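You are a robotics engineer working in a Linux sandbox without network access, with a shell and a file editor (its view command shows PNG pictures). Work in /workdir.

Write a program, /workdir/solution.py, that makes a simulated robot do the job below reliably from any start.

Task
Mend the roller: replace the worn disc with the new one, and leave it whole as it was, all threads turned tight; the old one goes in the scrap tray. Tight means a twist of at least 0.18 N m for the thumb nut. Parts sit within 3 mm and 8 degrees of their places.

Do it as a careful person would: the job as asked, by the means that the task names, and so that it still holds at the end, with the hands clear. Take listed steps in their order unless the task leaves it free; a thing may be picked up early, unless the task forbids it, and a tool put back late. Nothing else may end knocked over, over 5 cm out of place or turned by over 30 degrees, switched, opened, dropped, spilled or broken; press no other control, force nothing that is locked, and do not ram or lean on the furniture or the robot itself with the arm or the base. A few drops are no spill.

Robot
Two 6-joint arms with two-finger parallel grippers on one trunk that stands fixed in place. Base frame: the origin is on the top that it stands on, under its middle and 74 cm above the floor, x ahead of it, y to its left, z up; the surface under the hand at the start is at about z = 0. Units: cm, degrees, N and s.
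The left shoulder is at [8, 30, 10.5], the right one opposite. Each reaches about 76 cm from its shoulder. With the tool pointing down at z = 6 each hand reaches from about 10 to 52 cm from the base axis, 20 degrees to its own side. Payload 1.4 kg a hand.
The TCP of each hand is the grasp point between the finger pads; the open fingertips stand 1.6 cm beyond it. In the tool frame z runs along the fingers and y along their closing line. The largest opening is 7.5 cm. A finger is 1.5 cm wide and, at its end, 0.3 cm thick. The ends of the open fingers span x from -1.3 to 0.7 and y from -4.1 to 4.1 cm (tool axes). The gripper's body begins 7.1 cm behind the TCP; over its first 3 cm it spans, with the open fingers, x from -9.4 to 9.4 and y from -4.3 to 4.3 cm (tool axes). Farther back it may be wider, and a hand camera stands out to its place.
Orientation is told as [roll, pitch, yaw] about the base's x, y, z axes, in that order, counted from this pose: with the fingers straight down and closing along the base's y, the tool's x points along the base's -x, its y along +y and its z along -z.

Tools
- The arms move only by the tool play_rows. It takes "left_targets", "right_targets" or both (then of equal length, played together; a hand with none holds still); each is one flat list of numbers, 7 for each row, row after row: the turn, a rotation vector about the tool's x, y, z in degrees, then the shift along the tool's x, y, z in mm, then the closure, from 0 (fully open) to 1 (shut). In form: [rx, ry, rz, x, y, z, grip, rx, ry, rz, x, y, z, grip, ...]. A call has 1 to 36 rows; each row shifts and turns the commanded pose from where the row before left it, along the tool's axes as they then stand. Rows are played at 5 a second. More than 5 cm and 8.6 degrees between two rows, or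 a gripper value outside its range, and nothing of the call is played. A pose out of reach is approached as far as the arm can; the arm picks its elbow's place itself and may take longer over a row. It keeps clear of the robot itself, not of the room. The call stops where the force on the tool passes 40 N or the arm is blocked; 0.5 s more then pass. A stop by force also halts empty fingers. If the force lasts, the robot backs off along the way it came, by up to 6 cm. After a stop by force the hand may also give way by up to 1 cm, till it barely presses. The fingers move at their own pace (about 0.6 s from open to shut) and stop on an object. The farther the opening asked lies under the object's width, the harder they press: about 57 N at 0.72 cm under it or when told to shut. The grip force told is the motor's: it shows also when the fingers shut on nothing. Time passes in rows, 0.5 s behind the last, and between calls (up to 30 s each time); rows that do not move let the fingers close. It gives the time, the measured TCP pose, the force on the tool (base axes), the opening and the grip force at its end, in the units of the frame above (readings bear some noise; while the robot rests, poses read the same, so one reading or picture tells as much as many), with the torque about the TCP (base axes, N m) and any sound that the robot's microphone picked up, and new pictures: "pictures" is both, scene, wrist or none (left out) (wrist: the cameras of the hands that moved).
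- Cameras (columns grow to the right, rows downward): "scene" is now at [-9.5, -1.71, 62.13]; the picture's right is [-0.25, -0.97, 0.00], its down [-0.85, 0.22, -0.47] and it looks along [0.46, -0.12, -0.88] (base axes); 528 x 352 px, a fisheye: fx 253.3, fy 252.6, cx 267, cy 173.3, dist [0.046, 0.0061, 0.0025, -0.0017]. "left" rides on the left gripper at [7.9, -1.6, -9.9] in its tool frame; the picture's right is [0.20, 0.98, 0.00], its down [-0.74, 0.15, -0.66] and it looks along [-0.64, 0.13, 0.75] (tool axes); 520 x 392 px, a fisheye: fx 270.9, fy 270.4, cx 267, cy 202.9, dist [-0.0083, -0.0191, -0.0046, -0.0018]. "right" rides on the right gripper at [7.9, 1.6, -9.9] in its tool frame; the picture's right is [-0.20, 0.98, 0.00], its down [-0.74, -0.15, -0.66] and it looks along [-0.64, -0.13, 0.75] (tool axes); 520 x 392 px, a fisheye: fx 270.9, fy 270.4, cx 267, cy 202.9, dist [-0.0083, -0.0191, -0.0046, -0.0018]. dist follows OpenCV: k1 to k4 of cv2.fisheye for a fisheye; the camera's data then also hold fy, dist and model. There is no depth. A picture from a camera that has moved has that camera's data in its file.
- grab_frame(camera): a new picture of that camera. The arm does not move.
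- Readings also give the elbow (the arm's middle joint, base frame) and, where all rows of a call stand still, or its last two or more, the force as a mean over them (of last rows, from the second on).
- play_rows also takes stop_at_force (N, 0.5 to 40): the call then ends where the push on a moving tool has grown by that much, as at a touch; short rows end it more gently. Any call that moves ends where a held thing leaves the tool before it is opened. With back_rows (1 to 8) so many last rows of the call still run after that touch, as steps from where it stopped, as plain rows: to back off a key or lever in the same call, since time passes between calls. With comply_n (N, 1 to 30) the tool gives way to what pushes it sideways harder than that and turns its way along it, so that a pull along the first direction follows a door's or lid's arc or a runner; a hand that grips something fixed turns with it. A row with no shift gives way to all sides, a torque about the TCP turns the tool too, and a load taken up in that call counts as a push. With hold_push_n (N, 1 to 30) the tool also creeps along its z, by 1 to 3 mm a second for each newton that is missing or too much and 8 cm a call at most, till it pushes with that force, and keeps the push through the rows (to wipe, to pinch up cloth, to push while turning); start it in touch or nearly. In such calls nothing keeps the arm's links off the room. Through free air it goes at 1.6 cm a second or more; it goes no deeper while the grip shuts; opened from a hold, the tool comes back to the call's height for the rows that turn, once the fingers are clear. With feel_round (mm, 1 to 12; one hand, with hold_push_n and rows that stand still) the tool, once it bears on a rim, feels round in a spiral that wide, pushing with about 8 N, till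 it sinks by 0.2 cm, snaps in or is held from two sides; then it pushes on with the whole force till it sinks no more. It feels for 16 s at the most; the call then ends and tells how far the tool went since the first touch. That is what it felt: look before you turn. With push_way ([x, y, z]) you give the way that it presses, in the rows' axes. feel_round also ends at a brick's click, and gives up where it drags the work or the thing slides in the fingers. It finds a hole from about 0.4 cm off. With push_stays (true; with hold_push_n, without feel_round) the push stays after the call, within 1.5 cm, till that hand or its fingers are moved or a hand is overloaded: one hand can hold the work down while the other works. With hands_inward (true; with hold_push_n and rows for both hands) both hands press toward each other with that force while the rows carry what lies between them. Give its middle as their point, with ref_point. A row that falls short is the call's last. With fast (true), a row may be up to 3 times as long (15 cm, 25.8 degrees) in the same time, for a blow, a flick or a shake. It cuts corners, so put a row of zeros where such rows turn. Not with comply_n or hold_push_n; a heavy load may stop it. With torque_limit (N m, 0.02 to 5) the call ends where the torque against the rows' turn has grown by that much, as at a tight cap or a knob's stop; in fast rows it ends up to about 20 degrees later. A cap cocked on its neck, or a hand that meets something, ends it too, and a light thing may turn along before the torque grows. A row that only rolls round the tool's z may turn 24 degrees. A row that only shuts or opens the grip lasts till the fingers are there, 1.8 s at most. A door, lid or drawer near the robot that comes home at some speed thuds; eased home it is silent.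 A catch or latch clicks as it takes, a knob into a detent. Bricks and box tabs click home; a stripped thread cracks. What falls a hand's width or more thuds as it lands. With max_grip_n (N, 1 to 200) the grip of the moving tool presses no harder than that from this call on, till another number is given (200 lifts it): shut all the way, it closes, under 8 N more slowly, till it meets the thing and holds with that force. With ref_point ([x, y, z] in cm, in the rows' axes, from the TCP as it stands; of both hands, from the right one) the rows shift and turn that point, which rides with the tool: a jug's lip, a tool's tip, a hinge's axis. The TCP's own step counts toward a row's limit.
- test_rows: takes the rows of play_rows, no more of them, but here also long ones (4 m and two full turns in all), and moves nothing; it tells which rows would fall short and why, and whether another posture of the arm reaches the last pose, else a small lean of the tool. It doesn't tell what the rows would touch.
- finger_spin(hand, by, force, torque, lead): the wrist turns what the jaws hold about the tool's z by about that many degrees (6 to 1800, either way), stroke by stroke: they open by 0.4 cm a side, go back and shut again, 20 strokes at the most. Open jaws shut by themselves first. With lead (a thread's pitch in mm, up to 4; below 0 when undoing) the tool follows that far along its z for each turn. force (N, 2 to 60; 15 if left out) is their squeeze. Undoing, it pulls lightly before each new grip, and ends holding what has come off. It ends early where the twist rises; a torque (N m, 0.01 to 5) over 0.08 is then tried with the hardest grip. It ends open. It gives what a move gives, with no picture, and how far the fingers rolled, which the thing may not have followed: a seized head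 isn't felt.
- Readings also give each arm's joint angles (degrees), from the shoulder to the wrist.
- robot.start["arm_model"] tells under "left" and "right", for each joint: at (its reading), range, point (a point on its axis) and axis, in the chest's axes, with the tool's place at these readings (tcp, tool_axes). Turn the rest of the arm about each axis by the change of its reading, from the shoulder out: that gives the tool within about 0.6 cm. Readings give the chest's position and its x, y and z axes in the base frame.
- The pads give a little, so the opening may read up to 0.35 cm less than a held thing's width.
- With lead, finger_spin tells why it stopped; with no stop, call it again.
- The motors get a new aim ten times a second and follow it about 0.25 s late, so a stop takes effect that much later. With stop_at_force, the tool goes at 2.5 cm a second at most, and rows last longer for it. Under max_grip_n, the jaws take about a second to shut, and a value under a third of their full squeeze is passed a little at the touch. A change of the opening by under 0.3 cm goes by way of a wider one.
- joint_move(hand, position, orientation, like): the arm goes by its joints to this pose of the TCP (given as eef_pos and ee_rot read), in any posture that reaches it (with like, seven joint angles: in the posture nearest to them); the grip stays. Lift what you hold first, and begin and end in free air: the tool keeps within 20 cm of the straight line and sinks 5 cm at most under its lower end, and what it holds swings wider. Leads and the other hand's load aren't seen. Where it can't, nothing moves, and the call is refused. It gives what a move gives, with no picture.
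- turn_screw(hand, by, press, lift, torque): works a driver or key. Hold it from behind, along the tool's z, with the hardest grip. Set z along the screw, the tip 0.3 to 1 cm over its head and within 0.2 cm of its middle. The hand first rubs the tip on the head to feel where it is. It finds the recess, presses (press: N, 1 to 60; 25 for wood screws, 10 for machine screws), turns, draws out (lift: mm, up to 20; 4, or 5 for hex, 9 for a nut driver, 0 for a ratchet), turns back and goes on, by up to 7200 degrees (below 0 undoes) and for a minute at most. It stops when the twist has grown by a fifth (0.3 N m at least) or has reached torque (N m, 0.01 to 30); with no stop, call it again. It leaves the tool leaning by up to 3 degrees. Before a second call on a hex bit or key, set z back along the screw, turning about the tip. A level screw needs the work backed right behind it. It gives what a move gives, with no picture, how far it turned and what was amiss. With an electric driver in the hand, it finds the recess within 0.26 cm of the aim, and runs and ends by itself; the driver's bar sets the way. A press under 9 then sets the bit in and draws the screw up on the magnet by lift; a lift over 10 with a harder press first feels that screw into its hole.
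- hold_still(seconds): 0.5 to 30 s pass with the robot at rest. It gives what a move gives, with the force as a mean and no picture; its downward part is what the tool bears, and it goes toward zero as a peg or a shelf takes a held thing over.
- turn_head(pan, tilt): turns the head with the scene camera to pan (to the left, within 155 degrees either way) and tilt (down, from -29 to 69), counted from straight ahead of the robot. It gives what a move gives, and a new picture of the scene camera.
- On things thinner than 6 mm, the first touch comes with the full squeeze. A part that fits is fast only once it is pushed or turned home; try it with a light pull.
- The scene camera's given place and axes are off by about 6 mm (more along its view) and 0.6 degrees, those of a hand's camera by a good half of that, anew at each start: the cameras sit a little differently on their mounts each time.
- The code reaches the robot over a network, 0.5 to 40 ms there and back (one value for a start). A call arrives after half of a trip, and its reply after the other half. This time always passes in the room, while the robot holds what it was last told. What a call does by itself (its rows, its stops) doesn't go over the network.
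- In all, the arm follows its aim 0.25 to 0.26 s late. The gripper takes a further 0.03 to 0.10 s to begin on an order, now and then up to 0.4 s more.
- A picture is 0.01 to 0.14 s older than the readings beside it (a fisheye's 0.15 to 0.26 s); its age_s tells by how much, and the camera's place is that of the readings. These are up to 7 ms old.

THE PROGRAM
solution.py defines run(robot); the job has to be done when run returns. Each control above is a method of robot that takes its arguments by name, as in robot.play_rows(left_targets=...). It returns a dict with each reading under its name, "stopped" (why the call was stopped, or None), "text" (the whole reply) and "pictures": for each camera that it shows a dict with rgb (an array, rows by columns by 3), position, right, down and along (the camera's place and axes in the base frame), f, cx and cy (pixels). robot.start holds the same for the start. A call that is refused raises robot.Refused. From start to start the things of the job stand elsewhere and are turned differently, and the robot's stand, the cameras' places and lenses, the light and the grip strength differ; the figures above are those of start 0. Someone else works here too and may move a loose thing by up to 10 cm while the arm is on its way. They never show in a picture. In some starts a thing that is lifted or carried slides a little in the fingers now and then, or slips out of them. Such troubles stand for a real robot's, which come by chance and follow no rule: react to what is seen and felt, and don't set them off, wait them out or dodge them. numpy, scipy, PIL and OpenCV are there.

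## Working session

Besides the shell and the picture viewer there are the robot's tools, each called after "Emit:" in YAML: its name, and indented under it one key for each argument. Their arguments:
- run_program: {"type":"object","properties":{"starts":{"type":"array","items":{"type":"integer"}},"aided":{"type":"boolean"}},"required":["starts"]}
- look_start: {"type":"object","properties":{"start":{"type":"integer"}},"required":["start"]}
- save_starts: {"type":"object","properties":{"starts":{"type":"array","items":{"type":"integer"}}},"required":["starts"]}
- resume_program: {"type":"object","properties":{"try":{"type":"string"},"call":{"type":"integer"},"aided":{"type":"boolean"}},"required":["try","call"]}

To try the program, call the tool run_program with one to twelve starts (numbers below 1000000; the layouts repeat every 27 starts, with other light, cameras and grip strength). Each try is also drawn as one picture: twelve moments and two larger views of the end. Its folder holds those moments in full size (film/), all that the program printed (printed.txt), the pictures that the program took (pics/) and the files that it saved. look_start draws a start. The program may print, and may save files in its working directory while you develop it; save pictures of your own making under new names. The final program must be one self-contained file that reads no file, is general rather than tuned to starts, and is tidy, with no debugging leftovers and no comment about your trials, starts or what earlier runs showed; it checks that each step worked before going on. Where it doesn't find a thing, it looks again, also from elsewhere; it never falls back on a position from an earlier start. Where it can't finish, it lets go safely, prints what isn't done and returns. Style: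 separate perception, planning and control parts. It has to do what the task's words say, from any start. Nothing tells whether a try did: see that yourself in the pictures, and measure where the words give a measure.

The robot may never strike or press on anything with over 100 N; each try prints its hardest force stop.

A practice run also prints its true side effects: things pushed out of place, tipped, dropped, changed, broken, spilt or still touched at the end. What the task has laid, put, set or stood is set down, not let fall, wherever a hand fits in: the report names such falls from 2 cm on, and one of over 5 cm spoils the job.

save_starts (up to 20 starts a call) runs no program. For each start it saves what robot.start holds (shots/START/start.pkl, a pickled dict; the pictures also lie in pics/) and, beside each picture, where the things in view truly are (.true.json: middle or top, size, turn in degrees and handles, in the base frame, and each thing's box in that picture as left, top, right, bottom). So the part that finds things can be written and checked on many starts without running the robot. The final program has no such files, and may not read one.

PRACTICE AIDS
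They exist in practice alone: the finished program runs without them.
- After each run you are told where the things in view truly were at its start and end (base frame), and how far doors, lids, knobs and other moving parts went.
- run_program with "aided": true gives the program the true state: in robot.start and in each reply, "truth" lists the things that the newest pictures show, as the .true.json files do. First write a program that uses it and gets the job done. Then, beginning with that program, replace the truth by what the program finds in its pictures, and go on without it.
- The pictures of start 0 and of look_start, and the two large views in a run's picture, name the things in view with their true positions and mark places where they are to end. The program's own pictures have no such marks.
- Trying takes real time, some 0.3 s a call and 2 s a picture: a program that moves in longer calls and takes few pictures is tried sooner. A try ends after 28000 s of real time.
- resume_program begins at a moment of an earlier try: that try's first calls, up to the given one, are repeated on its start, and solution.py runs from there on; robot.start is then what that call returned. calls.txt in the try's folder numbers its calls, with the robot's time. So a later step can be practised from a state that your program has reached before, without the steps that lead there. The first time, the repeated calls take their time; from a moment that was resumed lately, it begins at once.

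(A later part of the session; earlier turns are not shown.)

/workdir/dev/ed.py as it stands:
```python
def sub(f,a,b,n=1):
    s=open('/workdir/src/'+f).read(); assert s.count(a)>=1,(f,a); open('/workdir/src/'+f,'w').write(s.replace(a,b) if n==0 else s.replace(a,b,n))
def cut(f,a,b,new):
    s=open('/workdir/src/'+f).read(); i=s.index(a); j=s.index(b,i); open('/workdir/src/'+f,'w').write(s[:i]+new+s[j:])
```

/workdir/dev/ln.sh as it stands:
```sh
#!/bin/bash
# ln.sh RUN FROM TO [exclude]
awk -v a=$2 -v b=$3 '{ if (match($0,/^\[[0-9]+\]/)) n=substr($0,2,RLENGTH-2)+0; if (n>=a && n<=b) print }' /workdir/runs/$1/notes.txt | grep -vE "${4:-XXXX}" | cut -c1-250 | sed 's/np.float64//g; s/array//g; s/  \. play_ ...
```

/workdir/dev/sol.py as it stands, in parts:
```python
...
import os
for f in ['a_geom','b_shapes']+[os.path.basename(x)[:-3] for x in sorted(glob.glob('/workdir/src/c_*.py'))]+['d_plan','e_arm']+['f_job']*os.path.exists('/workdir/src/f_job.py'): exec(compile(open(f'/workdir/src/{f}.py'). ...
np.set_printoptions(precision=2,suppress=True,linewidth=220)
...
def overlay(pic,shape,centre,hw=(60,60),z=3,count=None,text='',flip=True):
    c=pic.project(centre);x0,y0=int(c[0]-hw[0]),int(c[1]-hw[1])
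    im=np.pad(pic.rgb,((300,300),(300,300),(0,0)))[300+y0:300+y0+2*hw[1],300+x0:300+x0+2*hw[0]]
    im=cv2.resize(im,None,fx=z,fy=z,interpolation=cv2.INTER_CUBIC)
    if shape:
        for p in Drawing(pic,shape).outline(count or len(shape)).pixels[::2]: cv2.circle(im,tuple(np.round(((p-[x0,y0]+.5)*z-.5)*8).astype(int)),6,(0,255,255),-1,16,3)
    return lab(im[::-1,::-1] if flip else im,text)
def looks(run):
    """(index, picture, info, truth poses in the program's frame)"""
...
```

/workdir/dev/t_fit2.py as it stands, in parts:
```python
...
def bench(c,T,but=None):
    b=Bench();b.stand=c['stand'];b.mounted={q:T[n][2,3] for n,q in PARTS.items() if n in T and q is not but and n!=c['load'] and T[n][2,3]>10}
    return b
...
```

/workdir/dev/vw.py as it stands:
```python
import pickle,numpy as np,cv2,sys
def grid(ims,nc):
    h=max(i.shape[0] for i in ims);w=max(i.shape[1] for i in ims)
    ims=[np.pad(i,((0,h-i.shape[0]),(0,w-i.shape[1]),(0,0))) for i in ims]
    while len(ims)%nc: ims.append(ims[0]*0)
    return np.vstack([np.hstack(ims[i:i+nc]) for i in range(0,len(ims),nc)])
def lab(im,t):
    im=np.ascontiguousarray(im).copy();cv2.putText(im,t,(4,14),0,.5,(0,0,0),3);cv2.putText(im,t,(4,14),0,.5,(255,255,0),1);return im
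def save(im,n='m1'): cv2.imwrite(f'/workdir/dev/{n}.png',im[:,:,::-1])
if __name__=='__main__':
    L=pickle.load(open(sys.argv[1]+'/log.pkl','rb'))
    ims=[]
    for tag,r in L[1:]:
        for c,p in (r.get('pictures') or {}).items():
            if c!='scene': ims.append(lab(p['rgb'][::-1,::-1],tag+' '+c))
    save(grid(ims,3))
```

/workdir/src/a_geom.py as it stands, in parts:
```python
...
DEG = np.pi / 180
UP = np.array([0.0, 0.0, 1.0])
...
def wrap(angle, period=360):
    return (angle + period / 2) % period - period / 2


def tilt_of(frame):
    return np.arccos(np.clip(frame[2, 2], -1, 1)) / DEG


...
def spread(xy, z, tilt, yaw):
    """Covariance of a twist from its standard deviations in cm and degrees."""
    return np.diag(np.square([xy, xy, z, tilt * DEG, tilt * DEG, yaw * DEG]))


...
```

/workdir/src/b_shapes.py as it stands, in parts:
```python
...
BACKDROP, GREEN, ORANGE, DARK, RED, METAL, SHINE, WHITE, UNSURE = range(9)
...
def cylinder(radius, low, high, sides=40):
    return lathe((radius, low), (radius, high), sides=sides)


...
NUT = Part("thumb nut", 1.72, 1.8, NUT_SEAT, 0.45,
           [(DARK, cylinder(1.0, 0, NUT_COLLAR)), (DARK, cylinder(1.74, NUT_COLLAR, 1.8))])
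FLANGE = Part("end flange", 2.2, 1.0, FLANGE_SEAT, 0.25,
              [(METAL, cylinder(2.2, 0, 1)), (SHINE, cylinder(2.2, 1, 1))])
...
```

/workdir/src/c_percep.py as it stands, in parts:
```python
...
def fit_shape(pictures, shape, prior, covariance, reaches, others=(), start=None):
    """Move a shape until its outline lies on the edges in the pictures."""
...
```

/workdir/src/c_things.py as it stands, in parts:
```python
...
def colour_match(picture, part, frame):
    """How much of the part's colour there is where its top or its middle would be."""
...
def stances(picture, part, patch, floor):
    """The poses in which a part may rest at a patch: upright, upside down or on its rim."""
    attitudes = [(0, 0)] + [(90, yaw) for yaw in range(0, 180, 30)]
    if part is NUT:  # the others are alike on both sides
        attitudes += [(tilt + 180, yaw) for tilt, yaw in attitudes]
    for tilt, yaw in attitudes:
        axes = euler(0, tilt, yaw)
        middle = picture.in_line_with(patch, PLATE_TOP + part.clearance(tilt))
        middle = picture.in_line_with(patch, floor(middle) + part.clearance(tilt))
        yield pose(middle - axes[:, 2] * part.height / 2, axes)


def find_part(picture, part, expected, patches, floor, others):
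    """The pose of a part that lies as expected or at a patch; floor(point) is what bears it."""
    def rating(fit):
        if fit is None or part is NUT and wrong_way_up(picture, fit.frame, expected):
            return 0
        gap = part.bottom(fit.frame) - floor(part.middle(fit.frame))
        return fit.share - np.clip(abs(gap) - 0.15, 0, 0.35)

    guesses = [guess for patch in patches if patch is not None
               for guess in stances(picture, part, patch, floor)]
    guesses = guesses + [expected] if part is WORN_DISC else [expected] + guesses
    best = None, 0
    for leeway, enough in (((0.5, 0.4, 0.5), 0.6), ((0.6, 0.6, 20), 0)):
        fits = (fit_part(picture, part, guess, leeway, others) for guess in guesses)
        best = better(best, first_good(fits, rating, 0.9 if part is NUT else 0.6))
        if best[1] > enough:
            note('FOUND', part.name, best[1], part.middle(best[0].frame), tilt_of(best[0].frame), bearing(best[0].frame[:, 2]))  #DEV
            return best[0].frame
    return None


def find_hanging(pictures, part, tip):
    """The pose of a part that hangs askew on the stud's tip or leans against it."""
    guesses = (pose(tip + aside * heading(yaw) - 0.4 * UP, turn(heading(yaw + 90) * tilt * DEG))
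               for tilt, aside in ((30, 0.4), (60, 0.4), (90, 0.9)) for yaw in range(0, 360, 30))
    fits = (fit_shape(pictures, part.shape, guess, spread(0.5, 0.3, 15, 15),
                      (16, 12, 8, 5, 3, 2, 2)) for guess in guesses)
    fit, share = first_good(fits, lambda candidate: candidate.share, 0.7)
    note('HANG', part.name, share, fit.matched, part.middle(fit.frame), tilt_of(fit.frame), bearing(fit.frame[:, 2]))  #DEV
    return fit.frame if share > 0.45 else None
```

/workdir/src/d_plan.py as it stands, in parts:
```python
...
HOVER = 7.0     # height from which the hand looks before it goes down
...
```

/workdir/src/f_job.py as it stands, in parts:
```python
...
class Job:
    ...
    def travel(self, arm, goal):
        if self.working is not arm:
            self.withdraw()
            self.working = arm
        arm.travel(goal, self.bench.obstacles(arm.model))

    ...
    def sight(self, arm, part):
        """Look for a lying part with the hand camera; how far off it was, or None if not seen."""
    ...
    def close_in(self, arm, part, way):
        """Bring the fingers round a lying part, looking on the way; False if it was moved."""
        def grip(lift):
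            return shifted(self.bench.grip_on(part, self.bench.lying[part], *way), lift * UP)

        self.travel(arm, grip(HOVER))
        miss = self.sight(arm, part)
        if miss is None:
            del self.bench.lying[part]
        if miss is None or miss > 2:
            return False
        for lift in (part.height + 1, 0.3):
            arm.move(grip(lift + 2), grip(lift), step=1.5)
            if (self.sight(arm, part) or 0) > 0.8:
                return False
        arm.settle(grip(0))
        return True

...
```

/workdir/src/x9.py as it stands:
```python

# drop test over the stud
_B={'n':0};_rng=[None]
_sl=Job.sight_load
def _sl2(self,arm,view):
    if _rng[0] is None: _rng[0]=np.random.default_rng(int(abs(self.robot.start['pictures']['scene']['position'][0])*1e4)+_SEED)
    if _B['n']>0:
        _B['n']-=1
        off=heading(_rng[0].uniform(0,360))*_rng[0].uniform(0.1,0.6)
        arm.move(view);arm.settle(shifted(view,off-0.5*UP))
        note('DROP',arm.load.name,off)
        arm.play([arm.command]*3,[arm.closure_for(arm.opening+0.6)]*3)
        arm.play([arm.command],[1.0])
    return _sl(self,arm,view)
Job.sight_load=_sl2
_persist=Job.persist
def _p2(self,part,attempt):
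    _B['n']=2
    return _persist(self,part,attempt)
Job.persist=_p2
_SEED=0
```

```bash
cd /workdir/dev; cat > /tmp/e3.py <<'E'
from ed import *
sub('c_things.py','share > 0.45 else','share > 0.58 else')
sub('c_things.py','((0.5, 0.4, 0.5), 0.6), ((0.6','((0.5, 0.4, 0.5), 0.75), ((0.6')
sub('c_things.py','0.9 if part is NUT else 0.6))','0.9 if part is NUT else 0.75))')
E
PYTHONPATH=.:$PYTHONPATH python3 /tmp/e3.py; grep -l 'slipped' ../runs/01[0-7]*/printed.txt; grep -hE 'TRUTH (end flange|thumb nut|disc) \[[^]]*, 1[4-6]\.[0-9]\] \S+ [1-9][0-9]+' ../runs/015_start41/notes.txt ../runs/017*/notes.txt| head -5
(python3 t_sight.py '01[35]_*' 0.15 > o2.txt 2>&1 &) ; python3 t_sight.py '01[89]_*' 0.25 | grep -v 'cos [01].[09][09]'; sleep 20; cat o2.txt
```

```text
../runs/012_start12/printed.txt
../runs/012_start14/printed.txt
../runs/012_start23/printed.txt
../runs/012_start25/printed.txt
../runs/013_start0/printed.txt
../runs/013_start1/printed.txt
../runs/013_start2/printed.txt
../runs/013_start3/printed.txt
../runs/013_start5/printed.txt
../runs/013_start7/printed.txt
../runs/015_start40/printed.txt
../runs/016_start1/printed.txt
../runs/016_start13/printed.txt
../runs/016_start20/printed.txt
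../runs/016_start24/printed.txt
../runs/016_start3/printed.txt
../runs/016_start47/printed.txt
../runs/016_start5/printed.txt
../runs/016_start7/printed.txt
18_start0 285 thumb nut true [21.6, -1.8, 1.7] 145 cos 0.58 err 0.6 tilt 12 best 54 0.62 1.00
18_start0 297 thumb nut true [21.6, -1.8, 1.7] 145 cos 0.36 err 0.3 tilt 98 best 56 0.57 1.00
18_start0 299 thumb nut true [21.6, -1.8, 1.7] 145 cos 0.20 none best 36 0.49 1.00
18_start2 231 end flange true [23.9, -8.4, 1.4] 155 cos 0.69 err 0.4 tilt 61 best 85 0.64 0.12
18_start2 233 end flange true [23.9, -8.4, 1.4] 155 cos 0.49 none best 62 0.43 0.85
18_start2 235 end flange true [23.9, -8.4, 1.4] 155 cos 0.39 none best 61 0.46 0.82
18_start6 232 thumb nut true [42.0, -5.9, 0.9] 180 cos 0.14 none best 46 0.46 0.93
18_start9 259 end flange true [25.2, 6.2, 0.5] 180 cos 0.51 none best 51 0.38 0.80
18_start9 261 end flange true [25.2, 6.2, 0.5] 180 cos 0.43 none best 37 0.24 -0.55
18_start9 288 end flange true [15.1, 3.9, 2.2] 90 cos 0.66 err 0.5 tilt 107 best 40 0.51 0.48
19_start0 215 end flange true [26.3, -7.2, 1.4] 26 cos 0.81 err 0.7 tilt 90 best 93 0.71 -0.01
19_start0 254 end flange true [26.3, -7.2, 1.4] 26 cos 0.70 none best 54 0.42 0.20
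19_start2 293 thumb nut true [33.6, 5.7, 0.9] 180 cos 0.45 err 0.3 tilt 13 best 74 0.65 0.78
21 of 139 2.6 s each
13_start2 301 thumb nut true [23.7, -23.8, 0.9] 180 cos 0.26 err 0.4 tilt 9 best 65 0.64 0.98
13_start2 332 thumb nut true [20.4, -10.1, 1.7] 90 cos 0.26 err 0.2 tilt 142 best 84 0.76 1.00
13_start3 179 worn disc true [7.0, -5.0, 2.8] 52 cos 0.58 err 2.1 tilt 0 best 0 0.00 0.00
3 of 59 1.8 s each
```

```bash
cd /workdir/dev; cat > /tmp/e3.py <<'E'
from ed import *
sub('c_things.py','''    """The poses in which a part may rest at a patch: upright, upside down or on its rim."""
    attitudes = [(0, 0)] + [(90, yaw) for yaw in range(0, 180, 30)]
''','''    """The poses in which a part may rest at a patch: flat, on its rim or propped up."""
    attitudes = [(0, 0)] + [(90, yaw) for yaw in range(0, 180, 30)]
    attitudes += [(25, yaw) for yaw in range(0, 360, 60)]
''')
E
PYTHONPATH=.:$PYTHONPATH python3 /tmp/e3.py; ./ln.sh 017_start41 0 999 ' l t| r t|route|fit|regis|sink|rise' | tail -8 | cut -c1-150
python3 t_sight.py '01[89]_*' 0.25 | grep -v 'cos [01].[09][09]'
```

```text
 ~~~~^^^^^^^^^^^^^
 File "solution.py", line 1749, in run
 R.travel(hand_pose(np.([16,-12,18.]),yaw,15),TRUNK_BALLS)
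 ~~~~~~~~^^^^^^^^^^^^^^^^^^^^^^^^^^^^^^^^^^^^^^^^^^^^^^^^^^^^^^
 File "solution.py", line 1154, in travel
 raise Trouble(f"the {self.side} arm was held up on its way")
<run_path>.Trouble: the right arm was held up on its way

18_start0 285 thumb nut true [21.6, -1.8, 1.7] 145 cos 0.58 err 0.6 tilt 12 best 60 0.63 1.00
18_start0 290 thumb nut true [21.6, -1.8, 1.7] 145 cos 0.98 err 0.3 tilt 25 best 64 0.89 1.00
18_start0 299 thumb nut true [21.6, -1.8, 1.7] 145 cos 0.20 none best 36 0.49 1.00
18_start11 278 end flange true [19.3, -5.1, 0.5] 180 cos 0.82 err 1.3 tilt 29 best 63 0.60 1.03
18_start9 259 end flange true [25.2, 6.2, 0.5] 180 cos 0.51 none best 56 0.39 0.84
18_start9 261 end flange true [25.2, 6.2, 0.5] 180 cos 0.43 none best 37 0.24 -0.55
18_start9 288 end flange true [15.1, 3.9, 2.2] 90 cos 0.66 err 0.5 tilt 107 best 40 0.51 0.48
19_start0 254 end flange true [26.3, -7.2, 1.4] 26 cos 0.70 err 1.6 tilt 35 best 76 0.51 0.05
19_start2 293 thumb nut true [33.6, 5.7, 0.9] 180 cos 0.45 err 0.5 tilt 171 best 74 0.65 0.78
17 of 139 3.7 s each
```

```bash
cd /workdir/dev; cat > t_tmp.py <<'E'
from sol import *
ims=[]
for run,idx,name in (('018_start11',(278,280),'end flange'),('018_start9',(259,261),'end flange'),('019_start2',(293,),'thumb nut'),('018_start6',(232,),'thumb nut'),('013_start2',(301,332),'thumb nut')):
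    for i,p,c,T in looks(run):
        if i in idx and name in T: ims.append(overlay(p,None,T[name][:3,3]+.5*UP,hw=(70,60),z=2,text='%s %d'%(run[9:],i)))
save(grid(ims,4))
E
python3 t_tmp.py
```

```text
(no output)
```

View /workdir/dev/m1.png

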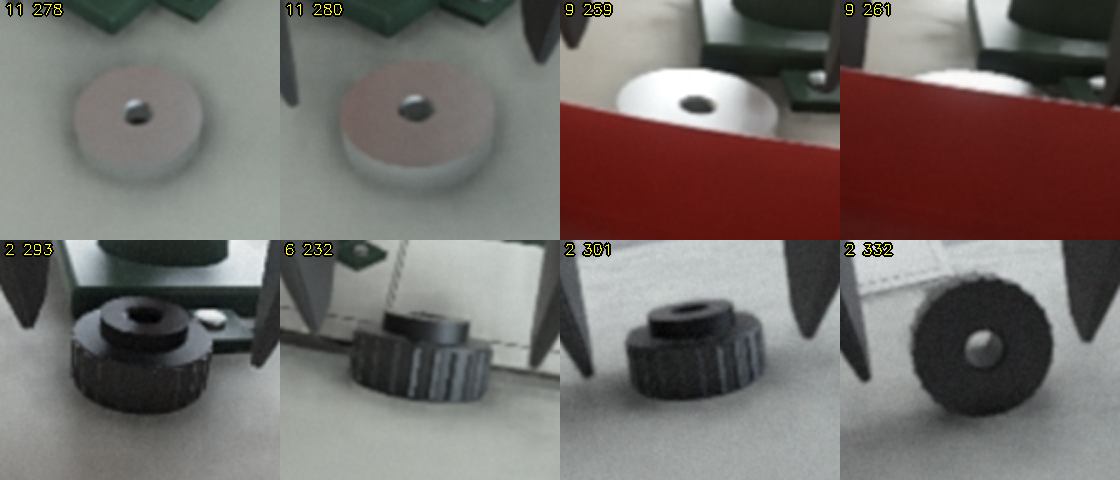

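```bash
cd /workdir/dev; cat > /tmp/e3.py <<'E'
from ed import *
sub('c_things.py','''        return fit.share - np.clip(abs(gap) - 0.15, 0, 0.35)
''','''        unlikely = 0.15 * min(abs(wrap(tilt_of(fit.frame), 180)) / 15, 1)
        return fit.share - np.clip(abs(gap) - 0.15, 0, 0.3) - unlikely
''')
E
PYTHONPATH=.:$PYTHONPATH python3 /tmp/e3.py
cat > t_flc.py <<'E'
# flat flange: share with and without the bore in the model
from sol import *
import re,warnings;warnings.filterwarnings('ignore')
R=[];S0=list(FLANGE.shape)
for d in sorted(glob.glob('/workdir/runs/01[235689]_*')):
    run=os.path.basename(d);t=open(d+'/notes.txt').read()
    B={int(i) for i in re.findall(r'\[(\d+)\] FOUND end flange \S+ \[.*\] [01]\.',t)}
    for i,p,c,T in looks(run):
        if i not in B or 'end flange' not in T or c['tool'][2,3]<6: continue
        f=fit_shape([p],S0,T['end flange'],spread(.5,.4,.5,.01),(16,12,8,5,3,2,2));r=[f.share]
        for rad in (.4,.45,.5):
            g=fit_shape([p],S0+[(METAL,cylinder(rad,1.001,1.001,16))],T['end flange'],spread(.5,.4,.5,.01),(16,12,8,5,3,2,2));r+=[g.share]
        R.append(r+[colour_match(p,FLANGE,f.frame),f.frame[2,3]])
        if r[0]<.66: print(run,i,np.array(R[-1]))
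print(len(R),np.percentile(R,[0,5,25,50,100],axis=0))
E
python3 t_flc.py
```

```text
018_start11 278 [ 0.42  0.51  0.54  0.54  1.01 -0.12]
018_start4 237 [0.31 0.66 0.63 0.68 0.08 0.28]
018_start8 288 [0.42 0.53 0.47 0.42 0.86 0.48]
019_start2 222 [ 0.65  0.63  0.62  0.66  1.08 -0.04]
69 [[ 0.31  0.51  0.47  0.42  0.07 -0.4 ]
 [ 0.65  0.63  0.63  0.67  0.25 -0.2 ]
 [ 0.83  0.77  0.77  0.79  0.47 -0.01]
 [ 0.86  0.81  0.81  0.83  0.62  0.04]
 [ 0.99  0.91  0.92  0.95  1.1   0.48]]
```

```bash
cd /workdir/dev; ./ln.sh 018_start11 278 280 ' l t| r t|route|regis' | cut -c1-120 | awk 'NR<4 || /FOUND/'; cat > /tmp/e3.py <<'E'
from ed import *
cut('f_job.py','''        self.travel(arm, grip(HOVER))
        miss = self.sight''','        for lift in (part.height + 1, 0.3):','''        for lift in (HOVER, HOVER + 2, HOVER - 1):
            self.travel(arm, grip(lift))
            miss = self.sight(arm, part)
            if miss is not None:
                break
        else:
            del self.bench.lying[part]
        if miss is None or miss > 2:
            return False
''')
E
PYTHONPATH=.:$PYTHONPATH python3 /tmp/e3.py; (python3 t_sight.py '019_*' 0.25 | grep -v 'cos [01].[09][09]' > o2.txt 2>&1 &) ; python3 t_sight.py '018_*' 0.25 | grep -v 'cos [01].[09][09]'; cat o2.txt
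```

```text
[278] blob end flange 1.00 [19. -5. 0.]
[278] fit end flange 61 0.48 1.02 [18.86 -5.11 0.04 0.02 -0.02 0. ] [-0.14 0.14 0.04] 
[278] fit end flange 62 0.49 1.03 [18.87 -5.1 0.03 0.03 -0.02 -0. ] [-0.19 -0.15 0.03] 
[278] FOUND end flange 0.53 [18.87 -5.1 0.51] 0.95 -152.48
[280] FOUND end flange 0.61 [18.89 -5.07 0.53] 0.85 -147.60
18_start0 285 thumb nut true [21.6, -1.8, 1.7] 145 cos 0.58 err 0.6 tilt 12 best 60 0.63 1.00
18_start0 290 thumb nut true [21.6, -1.8, 1.7] 145 cos 0.98 err 0.3 tilt 25 best 65 0.92 1.00
18_start0 299 thumb nut true [21.6, -1.8, 1.7] 145 cos 0.20 none best 36 0.49 1.00
18_start6 279 thumb nut true [18.3, 18.6, 1.7] 90 cos 0.50 err 0.7 tilt 7 best 84 0.74 1.00
18_start9 259 end flange true [25.2, 6.2, 0.5] 180 cos 0.51 none best 56 0.39 0.84
18_start9 261 end flange true [25.2, 6.2, 0.5] 180 cos 0.43 none best 37 0.24 -0.55
18_start9 288 end flange true [15.1, 3.9, 2.2] 90 cos 0.66 err 0.5 tilt 107 best 40 0.51 0.48
9 of 84 4.8 s each
19_start0 254 end flange true [26.3, -7.2, 1.4] 26 cos 0.70 err 1.6 tilt 35 best 76 0.51 0.05
19_start2 293 thumb nut true [33.6, 5.7, 0.9] 180 cos 0.45 err 0.5 tilt 171 best 73 0.65 0.79
8 of 57 3.6 s each
```

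```bash
cd /workdir/dev; cat > /tmp/e3.py <<'E'
from ed import *
sub('c_things.py','''        unlikely = 0.15 * min(abs(wrap(tilt_of(fit.frame), 180)) / 15, 1)
        return fit.share - np.clip(abs(gap) - 0.15, 0, 0.3) - unlikely
''','''        propped = abs(np.sin(2 * tilt_of(fit.frame) * DEG))
        return fit.share - np.clip(abs(gap) - 0.15, 0, 0.3) - 0.15 * propped
''')
E
PYTHONPATH=.:$PYTHONPATH python3 /tmp/e3.py; (python3 t_sight.py '019_*' 0.25 | grep -v 'cos [01].[09][09]' > o2.txt 2>&1 &) ; python3 t_sight.py '018_*' 0.25 | grep -v 'cos [01].[09][09]'; cat o2.txt; cd ..; ./build.sh "f_job.py x9.py"
```

```text
18_start0 285 thumb nut true [21.6, -1.8, 1.7] 145 cos 0.58 err 0.6 tilt 12 best 60 0.63 1.00
18_start0 290 thumb nut true [21.6, -1.8, 1.7] 145 cos 0.98 err 0.3 tilt 25 best 64 0.89 1.00
18_start0 297 thumb nut true [21.6, -1.8, 1.7] 145 cos 0.36 err 0.3 tilt 98 best 56 0.57 1.00
18_start0 299 thumb nut true [21.6, -1.8, 1.7] 145 cos 0.20 none best 36 0.49 1.00
18_start9 259 end flange true [25.2, 6.2, 0.5] 180 cos 0.51 none best 56 0.39 0.84
18_start9 261 end flange true [25.2, 6.2, 0.5] 180 cos 0.43 none best 37 0.24 -0.55
18_start9 288 end flange true [15.1, 3.9, 2.2] 90 cos 0.66 err 0.5 tilt 107 best 40 0.51 0.48
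9 of 84 4.1 s each
19_start0 254 end flange true [26.3, -7.2, 1.4] 26 cos 0.70 err 1.6 tilt 35 best 76 0.51 0.05
19_start2 293 thumb nut true [33.6, 5.7, 0.9] 180 cos 0.45 err 0.5 tilt 171 best 73 0.65 0.79
8 of 57 3.2 s each
```

Emit:
run_program:
  starts: [0,6,9,10,15,12,13,14]
  aided: true

```text
start 0: the program ran to its end; ended at 755 s after 483 calls; force stops 0; side effects: none; picture: runs/020_start0/film.png
truly, at the start (base frame, cm): disc middle [26.0, 3.0, 6.0], turned -90.0 degrees; disc middle [26.0, 3.0, 8.8], turned -90.0 degrees; disc middle [15.9, -19.4, 1.0], turned 29.0 degrees; end flange middle [26.0, 3.0, 13.1], turned -90.0 degrees; thumb nut middle [26.0, 3.0, 14.5], turned -90.0 degrees; worn disc middle [26.0, 3.0, 11.6], turned -90.0 degrees; roll scrap top [21.2, 24.8, 0.4], turned -111.0 degrees; scrap tray middle [21.2, 24.8, 1.8], turned -111.0 degrees; roller leaflet middle [47.8, 12.3, 13.3], turned -91.0 degrees
truly, at the end (base frame, cm): disc middle [26.0, 3.0, 6.0], turned -90.0 degrees; disc middle [26.0, 3.0, 8.8], turned -90.0 degrees; disc middle [26.0, 3.0, 11.6], turned -92.0 degrees; end flange middle [26.0, 3.0, 13.1], turned -146.0 degrees; thumb nut middle [26.0, 3.0, 15.2], turned -133.0 degrees; worn disc middle [21.3, 24.6, 1.4], turned 45.0 degrees; roll scrap top [21.2, 24.8, 0.4], turned -111.0 degrees; scrap tray middle [21.2, 24.8, 1.8], turned -111.0 degrees; roller leaflet middle [47.8, 12.3, 13.3], turned -91.0 degrees
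the new disc slipped out of the fingers
the end flange slipped out of the fingers
the end flange slipped out of the fingers
the thumb nut slipped out of the fingers
the thumb nut slipped out of the fingers
the thumb nut slipped out of the fingers
the thumb nut slipped out of the fingers
the thumb nut slipped out of the fingers
the thumb nut slipped out of the fingers
the thumb nut slipped out of the fingers
the thumb nut slipped out of the fingers
Stopped: the thumb nut did not get to its place. Not done: fit and tighten the thumb nut; move the hands clear

start 6: the program ran to its end; ended at 356 s after 245 calls; force stops 0; side effects: roll nut on the floor; picture: runs/020_start6/film.png
truly, at the start (base frame, cm): disc middle [31.0, 8.0, 6.0], turned -90.0 degrees; nylon spacer middle [31.0, 8.0, 7.4], turned -90.0 degrees; disc middle [31.0, 8.0, 8.8], turned -90.0 degrees; disc middle [29.6, -7.9, 1.0], turned -132.0 degrees; end flange middle [31.0, 8.0, 13.1], turned -90.0 degrees; thumb nut middle [31.0, 8.0, 14.5], turned -90.0 degrees; worn disc middle [31.0, 8.0, 11.6], turned -90.0 degrees; roll scrap top [23.0, 32.4, 0.4], turned -84.0 degrees; scrap tray middle [23.0, 32.4, 1.8], turned -84.0 degrees; roller leaflet middle [54.6, 6.7, 13.3], turned -95.0 degrees
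truly, at the end (base frame, cm): disc middle [31.0, 8.0, 6.0], turned -90.0 degrees; disc middle [31.0, 8.0, 8.8], turned -90.0 degrees; disc middle [31.0, 8.0, 11.6], turned -151.0 degrees; end flange middle [31.1, 8.0, 13.1], turned -60.0 degrees; worn disc middle [22.9, 32.4, 1.4], turned 16.0 degrees; roll scrap top [23.0, 32.4, 0.4], turned -84.0 degrees; scrap tray middle [23.0, 32.4, 1.8], turned -84.0 degrees
the new disc slipped out of the fingers
the end flange slipped out of the fingers
the thumb nut slipped out of the fingers
Stopped: the thumb nut was not found within reach. Not done: fit and tighten the thumb nut; move the hands clear

start 9: the program ran to its end; ended at 742 s after 302 calls; force stops 0; side effects: none; picture: runs/020_start9/film.png
truly, at the start (base frame, cm): disc middle [21.0, -2.0, 6.0], turned -90.0 degrees; disc middle [21.0, -2.0, 8.8], turned -90.0 degrees; disc middle [29.3, -19.7, 1.0], turned -137.0 degrees; end flange middle [21.0, -2.0, 13.1], turned -90.0 degrees; thumb nut middle [21.0, -2.0, 14.5], turned -90.0 degrees; worn disc middle [21.0, -2.0, 11.6], turned -90.0 degrees; roll scrap top [26.0, 18.8, 0.4], turned -101.0 degrees; scrap tray middle [26.0, 18.8, 1.8], turned -101.0 degrees; roller leaflet middle [46.0, -3.5, 13.3], turned -88.0 degrees
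truly, at the end (base frame, cm): disc middle [21.0, -2.0, 6.0], turned -90.0 degrees; nylon spacer middle [21.0, -2.0, 7.4], turned -90.0 degrees; disc middle [21.0, -2.0, 8.8], turned -90.0 degrees; nylon spacer middle [21.0, -2.0, 10.2], turned -90.0 degrees; disc middle [21.0, -1.9, 13.1], turned -39.0 degrees; end flange middle [23.6, -42.4, 0.5], turned 139.0 degrees; thumb nut middle [13.3, 7.4, 0.9], turned -124.0 degrees; worn disc middle [26.3, 18.9, 1.4], turned -50.0 degrees; roll scrap top [26.0, 18.8, 0.4], turned -101.0 degrees; scrap tray middle [26.0, 18.8, 1.8], turned -101.0 degrees
the new disc slipped out of the fingers
the new disc slipped out of the fingers
Stopped: the new disc was not found within reach. Not done: fit the new disc; fit the end flange; fit and tighten the thumb nut; move the hands clear

start 10: the program ran to its end; ended at 475 s after 329 calls; force stops 0; side effects: none; picture: runs/020_start10/film.png
truly, at the start (base frame, cm): disc middle [31.0, 8.0, 6.0], turned -90.0 degrees; disc middle [31.0, 8.0, 8.8], turned -90.0 degrees; disc middle [27.4, -6.1, 1.0], turned 108.0 degrees; end flange middle [31.0, 8.0, 13.1], turned -90.0 degrees; thumb nut middle [31.0, 8.0, 14.5], turned -90.0 degrees; worn disc middle [31.0, 8.0, 11.6], turned -90.0 degrees; roll scrap top [29.5, 34.3, 0.4], turned -66.0 degrees; scrap tray middle [29.5, 34.3, 1.8], turned -66.0 degrees; roller leaflet middle [53.0, 13.9, 13.3], turned -85.0 degrees
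truly, at the end (base frame, cm): disc middle [31.0, 8.0, 6.0], turned -90.0 degrees; disc middle [31.0, 8.0, 8.8], turned -90.0 degrees; disc middle [31.0, 8.0, 11.6], turned 92.0 degrees; end flange middle [31.0, 8.0, 13.1], turned 58.0 degrees; thumb nut middle [-2.7, 69.5, 1.7], turned -61.0 degrees; worn disc middle [29.4, 34.3, 1.4], turned -31.0 degrees; roll scrap top [29.5, 34.3, 0.4], turned -66.0 degrees; scrap tray middle [29.5, 34.3, 1.8], turned -66.0 degrees; roller leaflet middle [53.0, 13.9, 13.3], turned -85.0 degrees
the new disc slipped out of the fingers
the end flange slipped out of the fingers
the end flange slipped out of the fingers
the thumb nut slipped out of the fingers
Stopped: the thumb nut was not found within reach. Not done: fit and tighten the thumb nut; move the hands clear

start 15: the program ran to its end; ended at 461 s after 302 calls; force stops 0; side effects: none; picture: runs/020_start15/film.png
truly, at the start (base frame, cm): disc middle [31.0, -2.0, 6.0], turned -90.0 degrees; disc middle [31.0, -2.0, 8.8], turned -90.0 degrees; disc middle [25.8, -25.1, 1.0], turned -157.0 degrees; end flange middle [31.0, -2.0, 13.1], turned -90.0 degrees; thumb nut middle [31.0, -2.0, 14.5], turned -90.0 degrees; worn disc middle [31.0, -2.0, 11.6], turned -90.0 degrees; roll scrap top [26.2, 19.2, 0.4], turned -114.0 degrees; scrap tray middle [26.2, 19.2, 1.8], turned -114.0 degrees; roller leaflet middle [54.3, 0.2, 13.3], turned -97.0 degrees
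truly, at the end (base frame, cm): disc middle [31.0, -2.0, 6.0], turned -90.0 degrees; disc middle [31.0, -2.0, 8.8], turned -90.0 degrees; disc middle [31.0, -2.0, 11.6], turned 153.0 degrees; end flange middle [40.7, -4.7, 2.2], turned 23.0 degrees; thumb nut middle [18.5, -5.3, 0.9], turned -85.0 degrees; worn disc middle [26.3, 19.3, 1.4], turned -45.0 degrees; roll scrap top [26.2, 19.2, 0.4], turned -114.0 degrees; scrap tray middle [26.2, 19.2, 1.8], turned -114.0 degrees
the new disc slipped out of the fingers
the new disc slipped out of the fingers
the end flange slipped out of the fingers
Stopped: the right arm was held up on its way. Not done: fit the end flange; fit and tighten the thumb nut; move the hands clear

start 12: the program ran to its end; ended at 618 s after 365 calls; force stops 0; side effects: none; picture: runs/020_start12/film.png
truly, at the start (base frame, cm): disc middle [26.0, -2.0, 6.0], turned -90.0 degrees; disc middle [26.0, -2.0, 8.8], turned -90.0 degrees; disc middle [15.9, -7.2, 1.0], turned -112.0 degrees; end flange middle [26.0, -2.0, 13.1], turned -90.0 degrees; thumb nut middle [26.0, -2.0, 14.5], turned -90.0 degrees; worn disc middle [26.0, -2.0, 11.6], turned -90.0 degrees; roll scrap top [18.7, 14.7, 0.4], turned -62.0 degrees; scrap tray middle [18.7, 14.7, 1.8], turned -62.0 degrees; roller leaflet middle [46.0, 0.7, 13.3], turned -86.0 degrees
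truly, at the end (base frame, cm): disc middle [26.0, -2.0, 6.0], turned -90.0 degrees; disc middle [26.0, -2.0, 8.8], turned -90.0 degrees; disc middle [26.0, -2.0, 11.6], turned -89.0 degrees; end flange middle [26.0, -2.1, 13.1], turned -152.0 degrees; thumb nut middle [35.1, 7.9, 1.9], turned -119.0 degrees; worn disc middle [18.6, 15.1, 1.4], turned -36.0 degrees; roll scrap top [18.6, 15.1, 0.4], turned -60.0 degrees; scrap tray middle [18.6, 15.1, 1.8], turned -60.0 degrees
the new disc slipped out of the fingers
the end flange slipped out of the fingers
the end flange slipped out of the fingers
the thumb nut slipped out of the fingers
Stopped: the thumb nut was not found within reach. Not done: fit and tighten the thumb nut; move the hands clear

start 13: the program ran to its end; ended at 578 s after 345 calls; force stops 0; side effects: none; picture: runs/020_start13/film.png
truly, at the start (base frame, cm): disc middle [31.0, -7.0, 6.0], turned -90.0 degrees; disc middle [31.0, -7.0, 8.8], turned -90.0 degrees; disc middle [29.2, 4.7, 1.0], turned 160.0 degrees; end flange middle [31.0, -7.0, 13.1], turned -90.0 degrees; thumb nut middle [31.0, -7.0, 14.5], turned -90.0 degrees; worn disc middle [31.0, -7.0, 11.6], turned -90.0 degrees; roll scrap top [35.9, 19.6, 0.4], turned -52.0 degrees; scrap tray middle [35.9, 19.6, 1.8], turned -52.0 degrees; roller leaflet middle [53.6, -14.8, 13.3], turned -89.0 degrees
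truly, at the end (base frame, cm): disc middle [31.0, -7.0, 6.0], turned -90.0 degrees; nylon spacer middle [31.0, -7.0, 7.4], turned -90.0 degrees; disc middle [31.0, -7.0, 8.8], turned -90.0 degrees; nylon spacer middle [31.0, -7.0, 10.2], turned -90.0 degrees; disc middle [31.0, -7.0, 11.6], turned 151.0 degrees; end flange middle [31.3, -4.7, 14.8], turned -133.0 degrees; thumb nut middle [17.7, -6.6, 0.9], turned -114.0 degrees; worn disc middle [35.7, 19.8, 1.4], turned -26.0 degrees; roll scrap top [35.9, 19.6, 0.4], turned -52.0 degrees; scrap tray middle [35.9, 19.6, 1.8], turned -52.0 degrees; roller leaflet middle [53.6, -14.8, 13.3], turned -89.0 degrees
the new disc slipped out of the fingers
the end flange slipped out of the fingers
Stopped: the end flange was not found within reach. Not done: fit the end flange; fit and tighten the thumb nut; move the hands clear

start 14: the program ran to its end; ended at 573 s after 403 calls; force stops 0; side effects: none; picture: runs/020_start14/film.png
truly, at the start (base frame, cm): disc middle [31.0, -2.0, 6.0], turned -90.0 degrees; disc middle [31.0, -2.0, 8.8], turned -90.0 degrees; disc middle [33.2, -17.8, 1.0], turned 25.0 degrees; end flange middle [31.0, -2.0, 13.1], turned -90.0 degrees; thumb nut middle [31.0, -2.0, 14.5], turned -90.0 degrees; worn disc middle [31.0, -2.0, 11.6], turned -90.0 degrees; roll scrap top [37.5, 13.2, 0.4], turned -91.0 degrees; scrap tray middle [37.5, 13.2, 1.8], turned -91.0 degrees; roller leaflet middle [57.0, -6.4, 13.3], turned -91.0 degrees
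truly, at the end (base frame, cm): disc middle [31.0, -2.0, 6.0], turned -90.0 degrees; disc middle [31.0, -2.0, 8.8], turned -90.0 degrees; nylon spacer middle [31.0, -2.0, 10.2], turned -90.0 degrees; disc middle [31.0, -2.0, 11.6], turned 31.0 degrees; end flange middle [31.0, -2.0, 13.1], turned -44.0 degrees; thumb nut middle [31.0, -2.0, 14.5], turned 138.0 degrees; worn disc middle [37.6, 13.4, 1.4], turned -68.0 degrees; roll scrap top [37.5, 13.2, 0.4], turned -91.0 degrees; scrap tray middle [37.5, 13.2, 1.8], turned -91.0 degrees
the new disc slipped out of the fingers
the end flange slipped out of the fingers
the thumb nut slipped out of the fingers
the thumb nut slipped out of the fingers
The roller is mended, its nut is tight, and the worn disc is in the scrap tray.
```

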